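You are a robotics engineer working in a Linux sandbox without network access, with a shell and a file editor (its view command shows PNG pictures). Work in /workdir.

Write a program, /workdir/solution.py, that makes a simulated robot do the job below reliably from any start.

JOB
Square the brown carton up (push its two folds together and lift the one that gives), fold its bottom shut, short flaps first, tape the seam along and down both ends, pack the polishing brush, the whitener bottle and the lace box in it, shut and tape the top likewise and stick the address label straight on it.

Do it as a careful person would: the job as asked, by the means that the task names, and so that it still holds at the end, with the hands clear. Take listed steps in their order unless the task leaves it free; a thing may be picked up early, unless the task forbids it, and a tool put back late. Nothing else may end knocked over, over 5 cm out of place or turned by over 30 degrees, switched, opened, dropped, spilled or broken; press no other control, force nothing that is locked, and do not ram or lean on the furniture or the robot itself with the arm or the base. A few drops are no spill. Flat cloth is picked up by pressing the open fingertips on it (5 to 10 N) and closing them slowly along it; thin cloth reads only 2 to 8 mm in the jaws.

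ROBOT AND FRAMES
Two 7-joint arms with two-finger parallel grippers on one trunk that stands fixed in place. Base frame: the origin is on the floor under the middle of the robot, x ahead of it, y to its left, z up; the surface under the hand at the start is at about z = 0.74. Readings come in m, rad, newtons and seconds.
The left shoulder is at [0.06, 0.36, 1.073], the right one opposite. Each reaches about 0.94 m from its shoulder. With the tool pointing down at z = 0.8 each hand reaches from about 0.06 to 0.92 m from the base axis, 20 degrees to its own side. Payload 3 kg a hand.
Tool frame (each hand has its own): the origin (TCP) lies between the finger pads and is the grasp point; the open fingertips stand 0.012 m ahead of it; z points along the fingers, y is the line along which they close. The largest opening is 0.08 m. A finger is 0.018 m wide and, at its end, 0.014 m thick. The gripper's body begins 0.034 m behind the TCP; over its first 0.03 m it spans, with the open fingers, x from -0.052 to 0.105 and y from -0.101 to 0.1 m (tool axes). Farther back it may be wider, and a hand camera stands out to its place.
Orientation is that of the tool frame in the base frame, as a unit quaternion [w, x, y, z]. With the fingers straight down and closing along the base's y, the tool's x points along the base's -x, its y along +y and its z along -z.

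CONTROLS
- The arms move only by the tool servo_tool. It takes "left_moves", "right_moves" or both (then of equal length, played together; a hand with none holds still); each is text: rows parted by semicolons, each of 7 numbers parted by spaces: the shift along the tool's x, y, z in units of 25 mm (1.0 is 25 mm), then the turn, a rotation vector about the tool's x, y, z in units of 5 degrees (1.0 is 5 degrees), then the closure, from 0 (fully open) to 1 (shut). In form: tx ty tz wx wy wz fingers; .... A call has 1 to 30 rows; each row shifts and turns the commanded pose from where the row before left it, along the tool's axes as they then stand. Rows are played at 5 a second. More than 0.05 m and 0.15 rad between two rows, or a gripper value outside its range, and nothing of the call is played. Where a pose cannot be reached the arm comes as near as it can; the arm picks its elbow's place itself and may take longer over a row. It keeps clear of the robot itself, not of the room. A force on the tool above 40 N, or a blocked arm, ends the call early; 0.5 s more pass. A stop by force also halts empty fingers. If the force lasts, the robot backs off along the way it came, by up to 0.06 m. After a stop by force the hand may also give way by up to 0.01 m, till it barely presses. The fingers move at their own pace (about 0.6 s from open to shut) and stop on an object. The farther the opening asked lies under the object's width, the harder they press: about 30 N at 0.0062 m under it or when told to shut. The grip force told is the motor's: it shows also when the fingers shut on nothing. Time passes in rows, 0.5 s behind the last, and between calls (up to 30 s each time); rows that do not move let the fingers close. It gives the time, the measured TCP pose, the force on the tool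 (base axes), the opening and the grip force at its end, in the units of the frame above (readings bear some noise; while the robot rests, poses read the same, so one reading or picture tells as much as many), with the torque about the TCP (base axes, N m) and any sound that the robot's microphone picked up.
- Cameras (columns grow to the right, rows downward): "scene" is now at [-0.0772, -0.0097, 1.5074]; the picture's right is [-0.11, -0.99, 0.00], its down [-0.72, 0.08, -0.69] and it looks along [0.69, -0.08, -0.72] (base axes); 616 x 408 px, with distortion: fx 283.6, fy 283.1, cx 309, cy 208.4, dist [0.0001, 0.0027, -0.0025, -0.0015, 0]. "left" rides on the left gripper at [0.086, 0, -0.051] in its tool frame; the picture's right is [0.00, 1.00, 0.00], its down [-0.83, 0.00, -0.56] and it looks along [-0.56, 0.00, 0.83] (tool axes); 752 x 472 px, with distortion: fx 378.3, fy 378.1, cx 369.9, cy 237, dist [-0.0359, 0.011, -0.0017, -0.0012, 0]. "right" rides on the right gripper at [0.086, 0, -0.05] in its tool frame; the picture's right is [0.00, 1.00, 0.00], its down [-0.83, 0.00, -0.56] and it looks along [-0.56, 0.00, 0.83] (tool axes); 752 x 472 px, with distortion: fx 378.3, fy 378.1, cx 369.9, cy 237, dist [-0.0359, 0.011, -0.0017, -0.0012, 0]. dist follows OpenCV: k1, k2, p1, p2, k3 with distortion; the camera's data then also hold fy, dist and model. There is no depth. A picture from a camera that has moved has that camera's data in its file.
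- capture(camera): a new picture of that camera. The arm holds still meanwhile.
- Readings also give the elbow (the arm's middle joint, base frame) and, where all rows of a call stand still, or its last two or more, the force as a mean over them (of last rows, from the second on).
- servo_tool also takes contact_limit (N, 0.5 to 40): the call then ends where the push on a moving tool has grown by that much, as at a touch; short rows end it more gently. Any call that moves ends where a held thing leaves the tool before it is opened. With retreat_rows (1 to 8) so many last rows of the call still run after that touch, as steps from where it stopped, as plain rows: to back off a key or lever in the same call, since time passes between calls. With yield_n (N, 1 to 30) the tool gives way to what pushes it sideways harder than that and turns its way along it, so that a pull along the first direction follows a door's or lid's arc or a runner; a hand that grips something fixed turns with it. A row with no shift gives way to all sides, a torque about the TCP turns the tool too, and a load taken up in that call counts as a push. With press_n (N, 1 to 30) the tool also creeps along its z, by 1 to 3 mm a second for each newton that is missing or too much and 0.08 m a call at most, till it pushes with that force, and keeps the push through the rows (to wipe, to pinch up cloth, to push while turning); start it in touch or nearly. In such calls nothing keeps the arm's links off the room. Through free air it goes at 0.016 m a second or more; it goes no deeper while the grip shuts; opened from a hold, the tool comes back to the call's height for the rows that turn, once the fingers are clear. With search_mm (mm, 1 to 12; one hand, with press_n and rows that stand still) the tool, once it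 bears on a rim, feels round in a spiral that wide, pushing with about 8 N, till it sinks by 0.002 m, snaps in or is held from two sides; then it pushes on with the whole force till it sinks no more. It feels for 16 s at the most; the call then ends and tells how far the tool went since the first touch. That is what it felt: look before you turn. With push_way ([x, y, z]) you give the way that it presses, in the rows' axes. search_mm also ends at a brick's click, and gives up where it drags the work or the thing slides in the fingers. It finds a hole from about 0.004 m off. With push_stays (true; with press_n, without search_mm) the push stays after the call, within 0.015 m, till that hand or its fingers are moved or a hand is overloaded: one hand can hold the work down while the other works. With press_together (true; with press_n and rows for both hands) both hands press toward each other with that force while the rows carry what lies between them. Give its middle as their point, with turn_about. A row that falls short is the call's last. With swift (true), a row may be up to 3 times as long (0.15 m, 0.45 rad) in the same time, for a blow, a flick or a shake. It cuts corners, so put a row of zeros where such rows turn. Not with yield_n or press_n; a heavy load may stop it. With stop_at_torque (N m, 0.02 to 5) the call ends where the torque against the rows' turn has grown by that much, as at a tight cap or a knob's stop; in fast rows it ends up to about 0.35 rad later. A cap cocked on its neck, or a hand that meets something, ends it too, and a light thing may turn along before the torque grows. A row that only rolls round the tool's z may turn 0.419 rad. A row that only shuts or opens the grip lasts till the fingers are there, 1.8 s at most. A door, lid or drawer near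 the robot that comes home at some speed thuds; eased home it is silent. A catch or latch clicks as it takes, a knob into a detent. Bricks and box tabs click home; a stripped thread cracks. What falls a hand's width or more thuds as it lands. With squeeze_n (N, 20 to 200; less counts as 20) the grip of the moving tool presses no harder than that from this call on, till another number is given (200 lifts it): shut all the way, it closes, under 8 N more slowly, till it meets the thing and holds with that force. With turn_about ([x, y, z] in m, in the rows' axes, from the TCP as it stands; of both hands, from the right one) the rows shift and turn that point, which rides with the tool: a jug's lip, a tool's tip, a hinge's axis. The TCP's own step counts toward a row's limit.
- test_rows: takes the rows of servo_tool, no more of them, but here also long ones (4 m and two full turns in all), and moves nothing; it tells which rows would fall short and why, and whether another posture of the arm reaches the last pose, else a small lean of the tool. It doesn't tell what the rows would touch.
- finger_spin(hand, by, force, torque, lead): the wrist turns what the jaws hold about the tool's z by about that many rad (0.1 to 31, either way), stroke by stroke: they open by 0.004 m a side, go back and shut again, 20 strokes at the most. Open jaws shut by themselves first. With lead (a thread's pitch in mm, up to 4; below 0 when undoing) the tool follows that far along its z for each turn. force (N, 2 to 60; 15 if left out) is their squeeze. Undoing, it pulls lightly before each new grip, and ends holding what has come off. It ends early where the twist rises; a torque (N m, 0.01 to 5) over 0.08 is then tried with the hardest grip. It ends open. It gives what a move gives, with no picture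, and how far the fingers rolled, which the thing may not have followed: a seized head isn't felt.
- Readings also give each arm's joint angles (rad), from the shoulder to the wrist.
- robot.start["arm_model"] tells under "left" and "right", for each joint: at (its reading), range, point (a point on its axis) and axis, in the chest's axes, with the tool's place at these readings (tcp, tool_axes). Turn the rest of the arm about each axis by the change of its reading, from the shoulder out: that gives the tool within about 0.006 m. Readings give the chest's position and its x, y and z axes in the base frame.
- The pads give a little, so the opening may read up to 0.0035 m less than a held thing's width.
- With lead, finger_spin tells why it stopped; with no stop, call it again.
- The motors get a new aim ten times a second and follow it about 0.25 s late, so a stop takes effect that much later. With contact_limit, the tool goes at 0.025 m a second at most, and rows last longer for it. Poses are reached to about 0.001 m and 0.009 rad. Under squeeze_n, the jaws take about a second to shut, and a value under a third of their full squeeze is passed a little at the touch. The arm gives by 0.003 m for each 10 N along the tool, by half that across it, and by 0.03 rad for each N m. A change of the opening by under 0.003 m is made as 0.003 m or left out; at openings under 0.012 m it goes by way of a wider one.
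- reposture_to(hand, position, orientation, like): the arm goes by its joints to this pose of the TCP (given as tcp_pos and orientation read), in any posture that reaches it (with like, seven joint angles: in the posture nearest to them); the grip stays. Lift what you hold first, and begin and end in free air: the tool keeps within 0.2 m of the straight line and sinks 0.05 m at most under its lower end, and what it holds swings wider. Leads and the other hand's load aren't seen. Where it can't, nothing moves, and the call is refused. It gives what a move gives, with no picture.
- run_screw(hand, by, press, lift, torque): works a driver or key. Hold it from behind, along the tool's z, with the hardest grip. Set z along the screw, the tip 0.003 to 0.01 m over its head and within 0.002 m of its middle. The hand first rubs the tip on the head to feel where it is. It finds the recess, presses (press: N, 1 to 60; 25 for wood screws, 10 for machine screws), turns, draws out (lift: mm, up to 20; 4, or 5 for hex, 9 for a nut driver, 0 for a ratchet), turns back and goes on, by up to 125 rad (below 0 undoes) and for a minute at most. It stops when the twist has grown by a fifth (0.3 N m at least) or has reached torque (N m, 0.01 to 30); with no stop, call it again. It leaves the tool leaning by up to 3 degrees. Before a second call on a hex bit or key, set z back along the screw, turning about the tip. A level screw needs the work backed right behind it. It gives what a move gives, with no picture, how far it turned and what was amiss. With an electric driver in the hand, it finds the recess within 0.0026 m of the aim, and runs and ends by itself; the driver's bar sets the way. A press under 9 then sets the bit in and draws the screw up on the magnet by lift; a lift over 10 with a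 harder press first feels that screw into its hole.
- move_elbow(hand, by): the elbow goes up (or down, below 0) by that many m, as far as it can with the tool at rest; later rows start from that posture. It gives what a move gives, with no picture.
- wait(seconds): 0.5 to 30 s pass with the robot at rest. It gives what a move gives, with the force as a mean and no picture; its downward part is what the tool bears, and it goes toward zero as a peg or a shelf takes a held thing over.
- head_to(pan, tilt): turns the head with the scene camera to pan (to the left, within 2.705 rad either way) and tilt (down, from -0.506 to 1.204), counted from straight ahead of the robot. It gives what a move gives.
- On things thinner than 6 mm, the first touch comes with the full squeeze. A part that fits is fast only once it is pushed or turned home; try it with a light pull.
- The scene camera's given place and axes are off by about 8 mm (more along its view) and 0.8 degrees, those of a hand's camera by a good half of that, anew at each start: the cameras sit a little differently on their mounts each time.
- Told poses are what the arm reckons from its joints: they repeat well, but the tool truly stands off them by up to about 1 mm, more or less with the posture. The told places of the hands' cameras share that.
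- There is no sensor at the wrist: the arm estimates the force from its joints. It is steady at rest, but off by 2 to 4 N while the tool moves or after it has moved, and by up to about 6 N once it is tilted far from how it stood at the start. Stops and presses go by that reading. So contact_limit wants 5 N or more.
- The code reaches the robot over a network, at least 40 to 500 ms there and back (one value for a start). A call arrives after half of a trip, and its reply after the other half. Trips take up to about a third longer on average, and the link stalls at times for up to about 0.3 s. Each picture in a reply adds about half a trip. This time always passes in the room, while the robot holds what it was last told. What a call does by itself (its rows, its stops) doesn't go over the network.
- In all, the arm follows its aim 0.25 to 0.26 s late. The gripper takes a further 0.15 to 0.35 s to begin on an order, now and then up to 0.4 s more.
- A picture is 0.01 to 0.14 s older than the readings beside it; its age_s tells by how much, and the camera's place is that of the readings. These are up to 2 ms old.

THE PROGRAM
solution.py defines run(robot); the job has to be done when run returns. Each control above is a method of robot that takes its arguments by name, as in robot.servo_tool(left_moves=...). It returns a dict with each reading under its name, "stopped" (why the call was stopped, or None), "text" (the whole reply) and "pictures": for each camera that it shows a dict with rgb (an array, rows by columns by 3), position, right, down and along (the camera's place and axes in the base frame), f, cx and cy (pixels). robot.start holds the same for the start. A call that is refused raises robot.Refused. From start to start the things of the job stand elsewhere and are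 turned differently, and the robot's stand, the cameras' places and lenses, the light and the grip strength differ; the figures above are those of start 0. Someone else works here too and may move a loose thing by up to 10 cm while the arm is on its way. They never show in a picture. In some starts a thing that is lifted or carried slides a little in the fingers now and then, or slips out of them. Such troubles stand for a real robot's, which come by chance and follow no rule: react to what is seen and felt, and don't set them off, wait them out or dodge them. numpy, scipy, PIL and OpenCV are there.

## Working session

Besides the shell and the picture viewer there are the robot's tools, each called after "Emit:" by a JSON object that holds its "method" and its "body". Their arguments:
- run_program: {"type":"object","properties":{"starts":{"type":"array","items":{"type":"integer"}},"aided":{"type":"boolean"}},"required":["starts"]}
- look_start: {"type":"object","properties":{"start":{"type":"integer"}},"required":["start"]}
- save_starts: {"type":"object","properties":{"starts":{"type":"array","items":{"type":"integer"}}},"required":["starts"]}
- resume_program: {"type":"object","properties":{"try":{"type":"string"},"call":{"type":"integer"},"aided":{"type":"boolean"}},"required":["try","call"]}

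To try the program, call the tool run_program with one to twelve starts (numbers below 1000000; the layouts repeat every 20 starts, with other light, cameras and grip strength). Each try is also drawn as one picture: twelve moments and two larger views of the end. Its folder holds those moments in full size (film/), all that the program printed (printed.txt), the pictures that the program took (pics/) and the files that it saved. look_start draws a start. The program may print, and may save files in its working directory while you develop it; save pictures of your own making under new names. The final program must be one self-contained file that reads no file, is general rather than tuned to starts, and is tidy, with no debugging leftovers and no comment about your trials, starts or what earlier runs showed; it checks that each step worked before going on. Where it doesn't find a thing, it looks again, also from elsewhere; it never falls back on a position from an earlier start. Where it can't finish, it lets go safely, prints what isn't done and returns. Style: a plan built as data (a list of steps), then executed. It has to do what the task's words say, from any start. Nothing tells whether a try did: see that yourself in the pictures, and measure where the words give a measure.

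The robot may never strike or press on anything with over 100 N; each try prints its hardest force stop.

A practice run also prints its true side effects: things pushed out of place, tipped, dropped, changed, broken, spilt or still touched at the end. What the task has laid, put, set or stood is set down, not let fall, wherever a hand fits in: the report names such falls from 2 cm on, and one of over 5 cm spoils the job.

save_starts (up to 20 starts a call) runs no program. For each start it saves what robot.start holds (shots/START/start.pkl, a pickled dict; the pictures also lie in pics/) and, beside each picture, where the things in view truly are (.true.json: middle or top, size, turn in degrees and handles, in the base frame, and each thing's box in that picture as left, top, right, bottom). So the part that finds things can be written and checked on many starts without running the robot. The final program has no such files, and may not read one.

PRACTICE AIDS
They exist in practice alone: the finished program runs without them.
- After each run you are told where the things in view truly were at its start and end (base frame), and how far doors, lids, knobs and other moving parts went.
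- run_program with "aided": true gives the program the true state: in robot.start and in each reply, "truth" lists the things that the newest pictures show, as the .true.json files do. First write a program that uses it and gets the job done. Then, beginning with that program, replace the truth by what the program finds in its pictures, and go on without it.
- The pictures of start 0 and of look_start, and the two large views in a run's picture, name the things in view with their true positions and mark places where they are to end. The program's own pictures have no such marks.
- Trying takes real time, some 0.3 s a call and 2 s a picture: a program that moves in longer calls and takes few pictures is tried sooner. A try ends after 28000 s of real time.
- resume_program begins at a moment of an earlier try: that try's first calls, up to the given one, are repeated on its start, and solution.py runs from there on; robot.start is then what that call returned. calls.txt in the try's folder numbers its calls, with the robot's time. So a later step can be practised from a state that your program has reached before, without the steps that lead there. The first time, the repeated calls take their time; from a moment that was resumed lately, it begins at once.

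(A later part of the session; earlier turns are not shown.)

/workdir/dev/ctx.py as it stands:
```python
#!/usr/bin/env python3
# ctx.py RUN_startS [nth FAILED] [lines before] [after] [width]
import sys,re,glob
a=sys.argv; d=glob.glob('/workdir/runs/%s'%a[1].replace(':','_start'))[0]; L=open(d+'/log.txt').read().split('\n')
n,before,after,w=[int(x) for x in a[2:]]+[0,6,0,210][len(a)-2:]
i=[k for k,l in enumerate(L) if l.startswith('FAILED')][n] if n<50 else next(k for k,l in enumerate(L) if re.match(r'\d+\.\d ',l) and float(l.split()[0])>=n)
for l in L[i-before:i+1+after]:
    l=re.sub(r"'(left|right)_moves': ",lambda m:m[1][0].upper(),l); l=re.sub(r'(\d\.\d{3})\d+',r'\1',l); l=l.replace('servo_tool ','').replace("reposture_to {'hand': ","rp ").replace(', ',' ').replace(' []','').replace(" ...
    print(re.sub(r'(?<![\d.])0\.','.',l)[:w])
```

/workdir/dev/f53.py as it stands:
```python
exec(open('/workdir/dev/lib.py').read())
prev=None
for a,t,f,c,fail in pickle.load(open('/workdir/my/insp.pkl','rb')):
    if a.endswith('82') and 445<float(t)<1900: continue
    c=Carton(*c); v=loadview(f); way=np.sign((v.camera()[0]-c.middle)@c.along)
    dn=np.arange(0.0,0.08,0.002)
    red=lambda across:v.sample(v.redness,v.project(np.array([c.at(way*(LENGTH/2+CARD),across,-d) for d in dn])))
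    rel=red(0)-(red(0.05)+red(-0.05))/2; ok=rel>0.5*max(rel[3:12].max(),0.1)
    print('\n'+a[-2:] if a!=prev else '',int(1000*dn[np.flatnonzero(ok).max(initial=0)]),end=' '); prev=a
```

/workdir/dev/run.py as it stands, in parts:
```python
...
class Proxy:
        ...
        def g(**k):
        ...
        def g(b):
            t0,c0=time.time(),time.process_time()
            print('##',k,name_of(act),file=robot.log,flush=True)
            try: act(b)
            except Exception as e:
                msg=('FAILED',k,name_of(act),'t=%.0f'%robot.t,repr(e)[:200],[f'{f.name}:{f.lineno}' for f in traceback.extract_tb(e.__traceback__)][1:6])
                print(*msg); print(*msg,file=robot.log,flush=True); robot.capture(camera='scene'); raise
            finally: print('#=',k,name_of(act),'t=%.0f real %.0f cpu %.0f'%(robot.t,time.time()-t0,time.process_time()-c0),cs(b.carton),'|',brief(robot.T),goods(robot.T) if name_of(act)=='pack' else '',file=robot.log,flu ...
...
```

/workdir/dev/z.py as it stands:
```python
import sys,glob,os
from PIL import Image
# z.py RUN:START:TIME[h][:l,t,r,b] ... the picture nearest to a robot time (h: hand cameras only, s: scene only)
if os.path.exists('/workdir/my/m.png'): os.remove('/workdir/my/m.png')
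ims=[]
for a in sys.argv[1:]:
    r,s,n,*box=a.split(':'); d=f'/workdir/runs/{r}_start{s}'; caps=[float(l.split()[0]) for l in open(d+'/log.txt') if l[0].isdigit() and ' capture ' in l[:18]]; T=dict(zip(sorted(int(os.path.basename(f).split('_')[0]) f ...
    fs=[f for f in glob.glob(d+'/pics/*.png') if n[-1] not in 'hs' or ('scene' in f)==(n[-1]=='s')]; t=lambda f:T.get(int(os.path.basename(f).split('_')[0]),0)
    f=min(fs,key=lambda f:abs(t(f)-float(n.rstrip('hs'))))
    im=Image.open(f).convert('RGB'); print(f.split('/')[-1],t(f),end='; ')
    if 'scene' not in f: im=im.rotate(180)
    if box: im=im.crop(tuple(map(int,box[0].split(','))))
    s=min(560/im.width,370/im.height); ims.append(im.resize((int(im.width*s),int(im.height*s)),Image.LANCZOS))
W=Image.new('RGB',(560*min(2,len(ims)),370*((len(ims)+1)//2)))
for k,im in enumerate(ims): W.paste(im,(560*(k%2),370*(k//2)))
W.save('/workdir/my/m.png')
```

View /workdir/my/m.png

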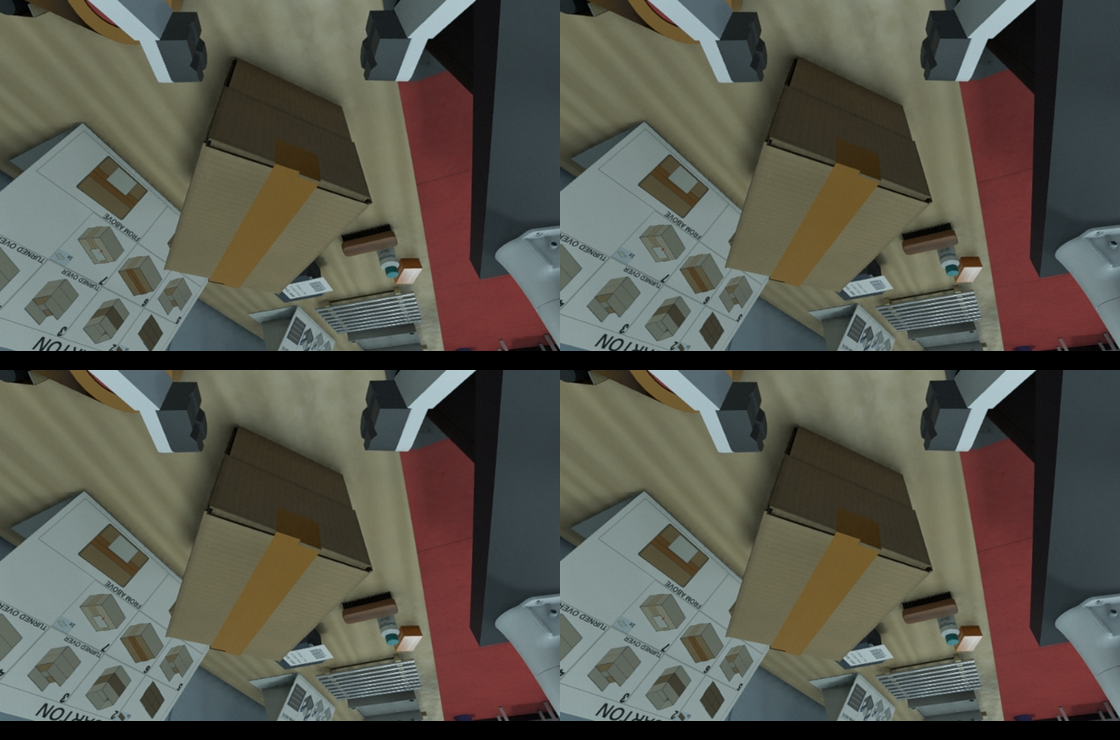

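```bash
cd /workdir && python3 dev/f52.py 087 | grep -E "t121|t138" | cut -c1-150; python3 dev/f53.py; echo; python3 dev/ctx.py 087:121 1 52 0 200 | grep -vE "OTHER|capture|rp '" | sed -E 's/l p\[[^]]*\] F\[[^]]*\] g[0-9.]+\/[0-9]+ //' | cut -c1-170
```

```text
87_start121 415.3 seam 0.40/0.35 wall [48 46 46 33 10] rel [39 36 36 23 -1] FAIL
87_start121 427.4 seam 0.37/0.34 wall [41 41 41 37  9] rel [34 34 34 28  0] 
87_start121 573.8 seam 0.39/0.35 wall [47 46 45 34 11] rel [39 36 36 23  0] FAIL
87_start121 584.9 seam 0.37/0.34 wall [41 41 42 38  9] rel [35 33 34 30  1] 
87_start121 731.9 seam 0.39/0.35 wall [47 47 45 32 11] rel [39 38 35 21  1] FAIL
87_start121 741.4 seam 0.39/0.35 wall [47 48 46 32 10] rel [38 38 36 22  0] 
87_start121 873.9 seam 0.39/0.35 wall [47 45 45 31 10] rel [39 36 35 22  0] FAIL
87_start121 882.4 seam 0.39/0.35 wall [47 47 45 33 10] rel [39 37 35 23  0] 
87_start121 1024.9 seam 0.39/0.35 wall [48 47 45 36 10] rel [39 37 35 26 -1] FAIL
87_start121 1033.9 seam 0.39/0.35 wall [47 47 46 31 10] rel [38 37 36 20  0] 
87_start121 1069.8 seam 0.39/0.35 wall [48 47 45 36 10] rel [40 38 36 26  0] 
87_start121 1215.4 seam 0.40/0.36 wall [47 47 46 32 11] rel [39 37 36 22  1] FAIL
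87_start121 1224.6 seam 0.40/0.36 wall [48 47 47 35 10] rel [39 37 37 24  0] 
87_start121 1260.0 seam 0.39/0.35 wall [49 47 46 35 10] rel [40 37 37 25  0] 
87_start121 1414.5 seam 0.39/0.35 wall [47 47 45 32 10] rel [39 37 35 22  0] FAIL
87_start138 484.3 seam 0.41/0.38 wall [43 41 41 40 40] rel [37 35 34 34 33] 
87_start138 490.6 seam 0.37/0.33 wall [51 53 52 50 49] rel [44 44 42 41 38] 
87_start138 1043.4 seam 0.39/0.35 wall [45 43 43 42 41] rel [30 28 27 25 24] 
87_start138 1050.6 seam 0.31/0.26 wall [48 50 49 50 50] rel [33 35 33 34 33] 

20 54  60  78  78 
21 34  36  34  36  32  34  32  34  34  32  34  34  34  34  34 
24 52  62  78  78 
27 50  64  78  78 
28 52  62 
30 62  52  78  78 
32 50  60  78  78 
35 50  58  78  78 
36 60  52  78  78 
37 54  60  78  78 
38 52  58  78  78 
330.6 {R2} r p[.630 -.108 1.126] F[.9 -.3 -1.7] g22.0/23 T[-.16 -.04 .04]
332.0 {R4} r p[.630 -.108 1.123] F[.8 1.3 -2.2] g22.0/22 T[-.31 -.02 .28]
333.3 {R4} r p[.630 -.108 1.120] F[2.1 1.5 -2.4] g22.0/22 T[-.27 -.13 .23]
334.7 {R4} r p[.630 -.108 1.117] F[2.0 2.1 -2.8] g22.0/22 T[-.25 -.06 .39]
336.1 {R4} r p[.631 -.108 1.115] F[1.5 1.3 3.9] g22.0/22 T[-.17 -.2 .17] ['heard: rip']
337.4 {R4} r p[.631 -.108 1.115] F[3.0 2.5 10.7] g22.0/22 T[-.21 -.06 .15]
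340.4 {R12} r p[.575 -.157 1.115] F[2.7 3.2 9.1] g22.0/22 T[-.12 -.09 .19] ['heard: rip']
342.7 {L5} r p[.574 -.158 1.116] F[2.2 2.5 10.2] g22.0/22 T[-.05 .01 .15]
353.7 {R27} r p[.428 -.287 1.099] F[2.3 2.7 6.4] g22.4/22 T[.08 -.64 .28] ['heard: rip rip rip']
356.1 {L4} r p[.428 -.287 1.099] F[1.9 2.4 6.5] g22.4/22 T[.03 -.59 .26]
359.6 test_rows {L2} l pNone FNone g.0/0 r pNone FNone g.0/0  ['every row is in reach']
360.6 {L2} r p[.428 -.288 1.099] F[1.1 .9 5.5] g22.4/22 T[.11 -.52 .15]
362.6 {L7} r p[.428 -.288 1.099] F[1.4 .7 5.0] g22.4/23 T[.0 -.58 .14]
368.4 {R26} r p[.305 -.394 1.026] F[1.7 1.4 -1.7] g22.1/22 T[-.35 .04 .25] ['heard: rip rip']
369.5 {R3} r p[.310 -.390 1.025] F[.5 -.9 -3.2] g22.1/22 T[-.47 .03 .0]
370.7 {R3} r p[.314 -.386 1.026] F[.2 .8 -4.0] g22.1/22 T[-.13 .18 .22]
371.6 {R2} r p[.316 -.385 1.025] F[1.3 -.3 -3.8] g22.1/22 T[-.28 .08 .0]
372.6 {R2} r p[.318 -.383 1.025] F[-.2 -.3 -3.3] g22.1/22 T[-.31 .02 .01]
373.6 {R2} r p[.318 -.383 1.025] F[-2.4 -1.9 -2.4] g22.1/22 T[-.58 .21 -.09]
374.5 {R2} r p[.320 -.381 1.025] F[-2.0 -2.8 -2.9] g22.4/22 T[-.49 .25 -.04]
375.5 {R2} r p[.322 -.380 1.025] F[-1.9 -2.1 -2.9] g22.6/22 T[-.54 .42 .09]
376.4 {R2} r p[.323 -.379 1.025] F[-1.3 -2.2 -2.1] g22.9/22 T[-.62 .42 .09] ['heard: rip']
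380.2 {R16} r p[.324 -.379 .983] F[-.5 -.1 -1.6] g23.1/22 T[-.51 .2 .3]
382.9 {R11} r p[.322 -.379 1.151] F[.3 .4 -3.3] g22.2/22 T[-.18 .12 -.04] ['heard: snap']
384.3 {L4} r p[.322 -.380 1.150] F[.8 .5 -3.3] g22.2/22 T[-.22 .1 .02]
397.7 test_rows {R1} l pNone FNone g.0/0 r pNone FNone g.0/0  ['every row is in reach']
399.3 {R5} r p[.474 -.507 .789] F[-.6 .1 -2.9] g22.0/22 T[-.14 .31 .09]
400.4 {R3} r p[.475 -.507 .777] F[.4 .1 -1.2] g22.0/22 T[-.14 -.07 -.02]
402.4 {R7} r p[.475 -.508 .770] F[.0 -.4 -.4] g22.0/22 T[-.06 -.05 .18]
404.2 {R4} r p[.475 -.507 .770] F[-.1 -.5 1.2] g58.0/0 T[.08 .06 .14]
405.8 {R5} r p[.475 -.507 .879] F[.0 .3 -.7] g58.0/0 T[.01 .12 -.05]
FAILED 3 tape_seam t=415 Trouble('the tape does not hold the seam') ['tape_seam:2328']
```

```bash
cd /workdir && python3 dev/ctx.py 087:128 0 26 1 200 | grep -vE "OTHER" | cut -c1-200; python3 dev/z.py 087:128:785s 087:128:796s 087:128:802s 087:128:790h
```

```text
750.9 {R4} l p[.400 .519 1.219] F[-.1 -1.3 2.1] g64.2/0 r p[.346 .026 .806] F[1.8 .7 .2] g.0/4 T[-.05 .28 .16]
752.5 {R4} l p[.400 .519 1.219] F[.0 -1.2 2.1] g64.2/0 r p[.346 .026 .802] F[.5 .4 .6] g.0/4 T[-.1 .08 .07]
754.1 {R4} l p[.400 .519 1.219] F[-.1 -1.3 2.1] g64.2/0 r p[.346 .026 .799] F[-.2 .3 .8] g.0/4 T[-.06 .19 -.01]
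755.8 {R4} l p[.400 .519 1.219] F[-.1 -1.3 2.1] g64.2/0 r p[.346 .026 .796] F[.6 -1.0 .4] g.0/4 T[.05 .0 .08]
757.4 {R4} l p[.400 .519 1.219] F[-.1 -1.3 2.0] g64.2/0 r p[.346 .026 .793] F[1.3 -.6 1.5] g.0/4 T[.03 .21 .16]
759.0 {R4} l p[.400 .519 1.219] F[.0 -1.3 2.0] g64.2/0 r p[.346 .026 .791] F[1.0 -.1 1.3] g.0/4 T[-.14 .07 .13]
760.5 {R4} l p[.4 .519 1.219] F[-.1 -1.3 2.0] g64.2/0 r p[.346 .026 .789] F[.5 -1.4 5.2] g.0/4 T[-.21 .16 .14]
762.1 {R4} l p[.399 .519 1.219] F[-.1 -1.3 2.0] g64.2/0 r p[.346 .026 .789] F[-1.0 -3.9 13.4] g.0/4 T[-.26 .2 .14]
765.3 {R12} l p[.400 .519 1.219] F[-.5 -1.6 1.6] g64.2/0 r p[.330 .050 .789] F[1.6 -4.0 7.9] g.0/4 T[.09 .01 .11]
766.7 {R3} l p[.400 .519 1.219] F[-.6 -1.8 2.0] g64.2/0 r p[.329 .050 .869] F[.7 .0 -.2] g.0/4 T[.02 .19 .05]
768.9 rp 'right'} l p[.400 .518 1.219] F[-1.1 -2.1 2.5] g64.2/0 r p[.516 -.227 1.057] F[1.0 .6 .8] g.0/4 
771.3 rp 'right'} l p[.400 .519 1.219] F[-.3 -2.2 .6] g64.2/0 r p[.399 -.520 1.219] F[1.4 -.2 .4] g.0/4 
771.3 capture 'scene'}  [.436 -.178 .792] 40.0/90 
774.2 rp 'right'} l p[.399 .519 1.219] F[-2.0 -.9 .6] g64.2/0 r p[.514 -.215 1.062] F[.6 .0 -.1] g.0/4 
776.8 rp 'right'} l p[.400 .519 1.219] F[-2.1 -.5 -.6] g64.2/0 r p[.325 .064 .878] F[.3 -1.1 .4] g.0/4 
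776.8 test_rows {R1} l pNone FNone g.0/0 r pNone FNone g.0/0  ['every row is in reach']
779.1 {R3} l p[.400 .519 1.219] F[-2.1 -.5 -.5] g64.2/0 r p[.325 .064 .878] F[.3 -1.0 .4] g71.9/0 T[-.06 .26 -.01]
779.1 capture 'scene'}  [.436 -.178 .792] 40.0/90 RBF=90 LBF=92 LW=88 BBF=90
779.1 capture 'right'}  [.436 -.178 .792] 40.0/90 RBF=90 LBF=92 LW=88 BBF=90
782.2 {R4} l p[.400 .519 1.219] F[-1.9 -.4 -.7] g64.2/0 r p[.324 .065 .824] F[.7 -1.0 .8] g71.9/0 T[.11 .13 -.08]
785.4 {R12 'contact_limit': 10} l p[.400 .519 1.219] F[-1.9 -.4 -.7] g64.2/0 r p[.324 .065 .768] F[.3 -.7 .1] g71.9/0 T[.15 .13 .12]
788.8 {R7 'squeeze_n': 20} l p[.400 .519 1.219] F[-1.9 -.4 -.7] g64.2/0 r p[.324 .065 .768] F[.5 -.6 .1] g42.2/18 T[.17 .16 .13]
791.2 {R8} l p[.400 .519 1.219] F[-1.8 -.1 -1.2] g64.2/0 r p[.323 .065 .879] F[.7 .1 -.4] g42.2/18 T[.1 .18 .03]
793.3 rp 'right'} l p[.400 .519 1.219] F[-1.6 -.2 -.7] g64.2/0 r p[.352 .112 1.017] F[.6 .1 -.7] g42.2/18 
795.0 rp 'right'} l p[.400 .519 1.219] F[-.2 -2.3 4.4] g64.2/0 r p[.416 .037 1.014] F[-.4 -.4 .0] g30.1/0  ['heard: thud' 'stopped (right hand): the held thing left the tool; the commanded pose is now
FAILED 6 pack t=795 Trouble('stopped (right hand): the held thing left the tool; the commanded pose is now the measured one') ['pack:2430' 'begin:1668' 'take_up:1663' 'take_up:609' '<genexpr>:609']
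795.0 capture 'scene'}  [.436 -.178 .792] 40.0/90 RBF=90 LW=88 LBF=92 BBF=90
382_scene.png 779.1; 390_scene.png 795.0; 394_scene.png 802.2; 383_right.png 779.1; 
```

View /workdir/my/m.png

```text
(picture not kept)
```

```bash
cd /workdir && grep -E "^#=|FAILED" runs/087_start139/log.txt | head -14 | cut -c1-200; python3 dev/ctx.py 087:120 0 0 0 10 >/dev/null; python3 dev/ctx.py 087:120 3 6 1 220 | grep -v OTHER;  python3 dev/ctx.py 087:124 0 6 1 220 | grep -v OTHER; python3 dev/z.py 087:139:221s 087:120:1084s:200,100,400,235 087:124:950s:150,130,350,265 087:139:150s
```

```text
#= 0 survey t=49 real 66 cpu 8 lying 0.6712 -0.3361 yaw -107.8 sh 2.0 fl [-0.  0. -0. -0.] | [0.699, -0.255, 0.742] -109.0/0  
#= 1 slide_clear t=111 real 82 cpu 10 lying 0.6507 -0.3054 yaw -100.8 sh 2.0 fl [-0.  0.  0. -0.] | [0.666, -0.226, 0.742] -101.0/0  
#= 1 open_carton t=158 real 42 cpu 1 lying 0.6517 -0.3029 yaw -100.8 sh 24.4 fl [-0.  0.  0. -0.] | [0.665, -0.227, 0.742] -101.0/0  
#= 1 stand_up t=189 real 30 cpu 2 bottom up 0.5453 -0.2896 yaw -100.8 sh 42.8 fl [ 1. -2. -3.  0.] | [0.494, -0.218, 0.876] -101.0/90  
FAILED 1 true_up t=220 Trouble('there is no room to square the carton') ['true_up:2150']
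#= 1 true_up t=220 real 28 cpu 3 bottom up 0.5453 -0.2896 yaw -100.8 sh 42.8 fl [ 1. -2. -3.  0.] | [0.494, -0.218, 0.876] -101.0/90 LW=43 
#= 1 slide_clear t=233 real 0 cpu 0 bottom up 0.5448 -0.2893 yaw -101.0 sh 43.4 fl [ 1. -1. -4.  0.] | [0.494, -0.218, 0.876] -101.0/90  
#= 1 open_carton t=233 real 0 cpu 0 bottom up 0.5448 -0.2893 yaw -101.0 sh 43.4 fl [ 1. -1. -4.  0.] | [0.494, -0.218, 0.876] -101.0/90  
#= 1 stand_up t=233 real 0 cpu 0 bottom up 0.5448 -0.2893 yaw -101.0 sh 43.4 fl [ 1. -1. -4.  0.] | [0.494, -0.218, 0.876] -101.0/90  
FAILED 1 true_up t=233 Trouble('there is no room to square the carton') ['true_up:2150']
#= 1 true_up t=233 real 2 cpu 1 bottom up 0.5448 -0.2893 yaw -101.0 sh 43.4 fl [ 1. -1. -4.  0.] | [0.494, -0.218, 0.876] -101.0/90  
#= 1 slide_clear t=237 real 0 cpu 0 bottom up 0.5450 -0.2892 yaw -101.0 sh 43.2 fl [ 1. -1. -4.  1.] | [0.494, -0.218, 0.876] -101.0/90  
#= 1 open_carton t=237 real 0 cpu 0 bottom up 0.5450 -0.2892 yaw -101.0 sh 43.2 fl [ 1. -1. -4.  1.] | [0.494, -0.218, 0.876] -101.0/90  
#= 1 stand_up t=237 real 0 cpu 0 bottom up 0.5450 -0.2892 yaw -101.0 sh 43.2 fl [ 1. -1. -4.  1.] | [0.494, -0.218, 0.876] -101.0/90  
1074.3 test_rows {R6} l pNone FNone g.0/0 r pNone FNone g.0/0  ['every row is in reach']
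1076.4 {R3} l p[.400 .519 1.220] F[-.4 -.4 .8] g.0/34 r p[.617 .010 .913] F[-2.0 -1.1 -1.5] g40.0/0 T[.11 -.06 .01]
1076.4 capture 'scene'}  [.469 -.138 .792] 33.0/90 RTF=94 FTF=90 BTF=90 LTF=93 LBF=90 LW=88
1079.5 {R6} l p[.4 .519 1.220] F[.2 .1 1.0] g.0/34 r p[.622 .011 .827] F[-1.3 -2.2 -2.0] g40.0/0 T[.25 .03 .19]
1082.3 {R10} l p[.400 .519 1.220] F[.3 .2 .8] g.0/34 r p[.656 .019 .833] F[-1.7 -1.8 -2.2] g20.0/0 T[.13 -.13 .06]
1083.7 {R6 'squeeze_n': 200} l p[.400 .519 1.220] F[.0 .1 1.0] g.0/34 r p[.659 .020 .837] F[-1.4 -2.0 -1.2] g.2/44 T[.21 -.21 .14] ['stopped in row 1 (right hand): the force on the tool passed its limit at 40 N (the read
FAILED 10 peel_label t=1084 Trouble('stopped in row 1 (right hand): the force on the tool passed its limit at 40 N (the readings are from after the stop); the commanded pose is now the measured one') ['peel_label:2474' '
1083.7 capture 'scene'}  [.469 -.138 .792] 33.0/90 RTF=94 FTF=90 BTF=90 LTF=93 LBF=90 LW=88
942.0 test_rows {L6} l pNone FNone g.0/0 r pNone FNone g.0/0  ['every row is in reach']
943.7 {L3} l p[.453 .180 .913] F[-1.8 -.8 -.9] g39.9/0 r p[.399 -.519 1.220] F[-1.0 1.1 1.6] g58.1/0 T[-.18 -.18 .01]
943.7 capture 'scene'}  [.391 -.137 .792] 41.0/90 RTF=95 FTF=90 BTF=90 LTF=94
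946.1 {L6} l p[.458 .180 .827] F[-1.8 -.8 -3.0] g39.9/0 r p[.399 -.519 1.220] F[-1.0 1.3 1.0] g58.1/0 T[-.21 -.13 -.21]
948.7 {L10} l p[.493 .180 .833] F[-1.7 -1.7 -1.4] g19.9/0 r p[.399 -.519 1.22] F[-.8 1.2 .9] g58.1/0 T[-.16 -.09 -.18]
949.9 {L6 'squeeze_n': 200} l p[.495 .180 .837] F[-.5 -.7 -.6] g.3/36 r p[.399 -.519 1.220] F[-.5 1.0 1.2] g58.1/0 T[-.12 -.06 -.19] ['stopped in row 2 (left hand): the force on the tool passed its limit at 42 N (the rea
FAILED 10 peel_label t=950 Trouble('stopped in row 2 (left hand): the force on the tool passed its limit at 42 N (the readings are from after the stop); the commanded pose is now the measured one') ['peel_label:2474' 'pl
949.9 capture 'scene'}  [.391 -.137 .792] 41.0/90 RTF=95 FTF=90 BTF=90
139_scene.png 219.9; 526_scene.png 1083.7; 510_scene.png 949.9; 103_scene.png 158.2; 
```

View /workdir/my/m.png

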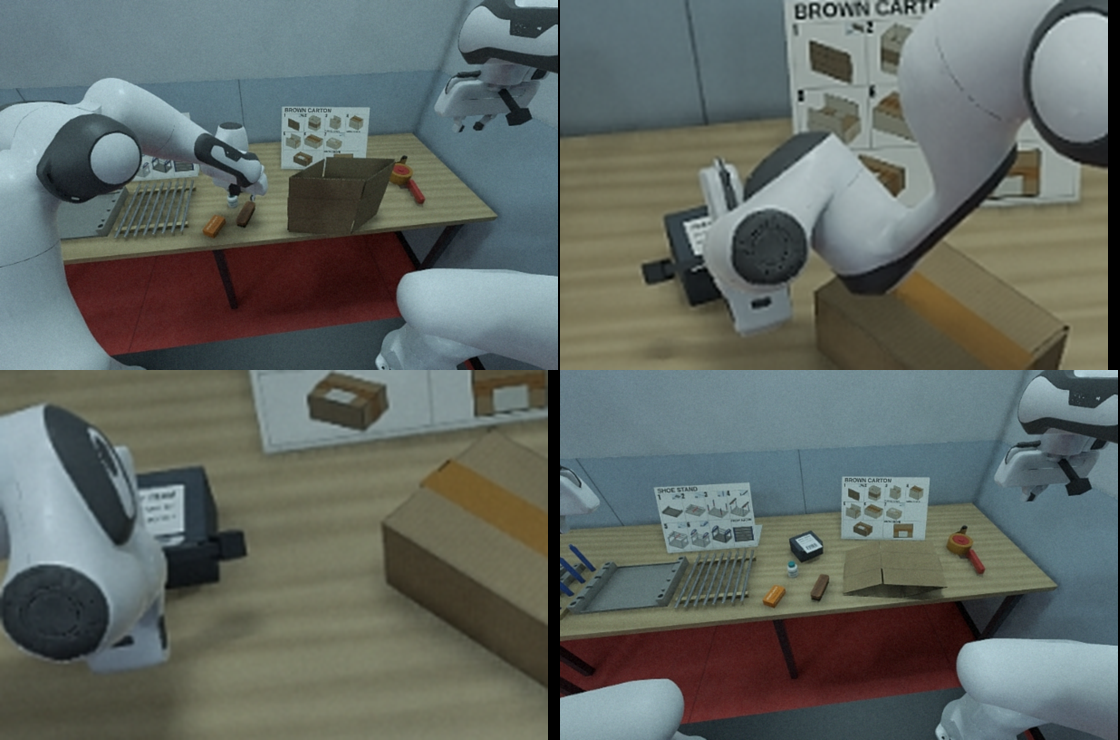

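```bash
cd /workdir && cat > dev/f54.py <<'EOF'
import glob,re,sys,numpy as np
for d in sorted(sum((glob.glob('/workdir/runs/%s_*'%r) for r in sys.argv[1:]),[])):
    L=open(d+'/log.txt').read().split('\n')
    for i,l in enumerate(L):
        if l.startswith('## 10 peel_label'):
            seg=[x for x in L[i+1:i+40] if 'servo_tool' in x]
            k=next((k for k,x in enumerate(seg) if 'squeeze_n' in x),None)
            if not k: continue
            h='l' if 'left_moves' in seg[k] else 'r'
            get=lambda x:[np.array(eval(v)) for v in re.search(h+r' p(\[.*?\]) F(\[.*?\])',x).groups()]
            (p0,f0),(p1,f1),(pp,_)=get(seg[k-1]),get(seg[k]),get(seg[k-2])
            a=(p0-pp)*(1,1,0); a/=np.linalg.norm(a); n=a*0.669+np.array([0,0,.743]); z=a*.743-np.array([0,0,.669])
            print(d[-12:],h,'normal: move %.1f mm force %.1f | along: %.1f %.1f'%(1000*(p1-p0)@n,(f1-f0)@n,1000*(p1-p0)@z,(f1-f0)@z),re.search(h+r' p.*?g(\S+)',seg[k])[1],'STOP'*('stopped' in seg[k]))
EOF
python3 dev/f54.py 076 083 086 087
```

```text
/076_start40 l normal: move 5.6 mm force 8.8 | along: -2.0 -4.9 0.4/34 
/076_start61 r normal: move 4.1 mm force 6.8 | along: -2.1 -4.4 0.3/34 
/076_start64 r normal: move 4.9 mm force 6.7 | along: -1.2 -3.0 0.4/29 
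/076_start70 r normal: move 5.6 mm force 10.3 | along: -0.8 -3.6 0.3/36 
/076_start77 r normal: move 4.7 mm force 8.4 | along: -0.9 -1.3 0.5/21 
/083_start82 l normal: move 3.9 mm force 8.1 | along: -0.3 -2.9 0.3/36 
/083_start83 r normal: move 6.3 mm force 14.5 | along: -1.1 -6.0 0.5/40 
/083_start85 l normal: move 4.1 mm force 8.2 | along: -0.7 0.1 0.4/29 
/083_start86 r normal: move 6.0 mm force 10.0 | along: -1.5 -3.1 0.6/22 
/083_start88 r normal: move 4.9 mm force 9.2 | along: -0.8 -2.7 0.6/22 
/083_start89 l normal: move 3.0 mm force 7.6 | along: -0.6 -3.3 0.5/22 
/083_start91 l normal: move 7.0 mm force 11.5 | along: -2.3 -7.3 0.4/41 
/083_start93 r normal: move 4.6 mm force 8.6 | along: -0.5 -0.8 0.6/22 
/083_start94 r normal: move 4.5 mm force 7.0 | along: -1.1 -3.7 0.3/42 
/083_start95 l normal: move 3.8 mm force 7.2 | along: -0.2 -1.8 0.3/32 
/083_start98 r normal: move 3.8 mm force 6.8 | along: -1.1 -2.0 0.2/40 
/086_start99 r normal: move 4.2 mm force 6.8 | along: -1.7 -2.1 0.3/31 
087_start120 r normal: move 5.2 mm force 0.9 | along: -0.7 -0.5 0.2/44 STOP
087_start120 r normal: move 4.2 mm force 9.3 | along: -1.0 -2.3 0.2/43 
087_start124 l normal: move 4.2 mm force 1.4 | along: -0.6 0.4 0.3/36 STOP
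087_start124 l normal: move 4.4 mm force 14.7 | along: -1.8 -9.2 0.7/36 
087_start127 l normal: move 4.3 mm force 7.1 | along: -0.5 1.6 0.4/30 
087_start130 r normal: move 4.0 mm force 7.5 | along: -0.7 -3.7 0.3/37 
087_start132 l normal: move 4.4 mm force 8.8 | along: -0.8 -4.6 0.3/29 
087_start135 r normal: move 5.7 mm force 11.3 | along: -0.7 -1.8 0.4/34 
087_start136 r normal: move 5.5 mm force 9.3 | along: 0.1 -2.6 0.2/40 
087_start137 r normal: move 3.2 mm force 6.4 | along: -1.0 -2.2 0.4/38 
087_start138 l normal: move 4.9 mm force 9.7 | along: -1.4 -6.4 1.2/25 
```

```bash
cd /workdir && ls && wc -l parts/* && cat make.sh
```

```text
__pycache__
dev
make.sh
mk.py
my
parts
pics
runs
shots
solution.py
start0
   122 parts/10_geometry.py
   114 parts/20_arm.py
   132 parts/30_planner.py
   247 parts/40_hands.py
   258 parts/44_views.py
   209 parts/46_carton.py
   397 parts/50_ways.py
   192 parts/60_bench.py
    59 parts/70_steps.py
   208 parts/71_handle.py
   213 parts/72_square.py
   235 parts/74_shut.py
    54 parts/76_pack.py
    84 parts/78_label.py
    72 parts/80_plan.py
  2596 total
#!/bin/sh
# usage: make.sh extra...   concatenates parts and extras into solution.py
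cd /workdir && cat parts/[0-8]*.py "$@" > solution.py && python3 -m py_compile solution.py
```

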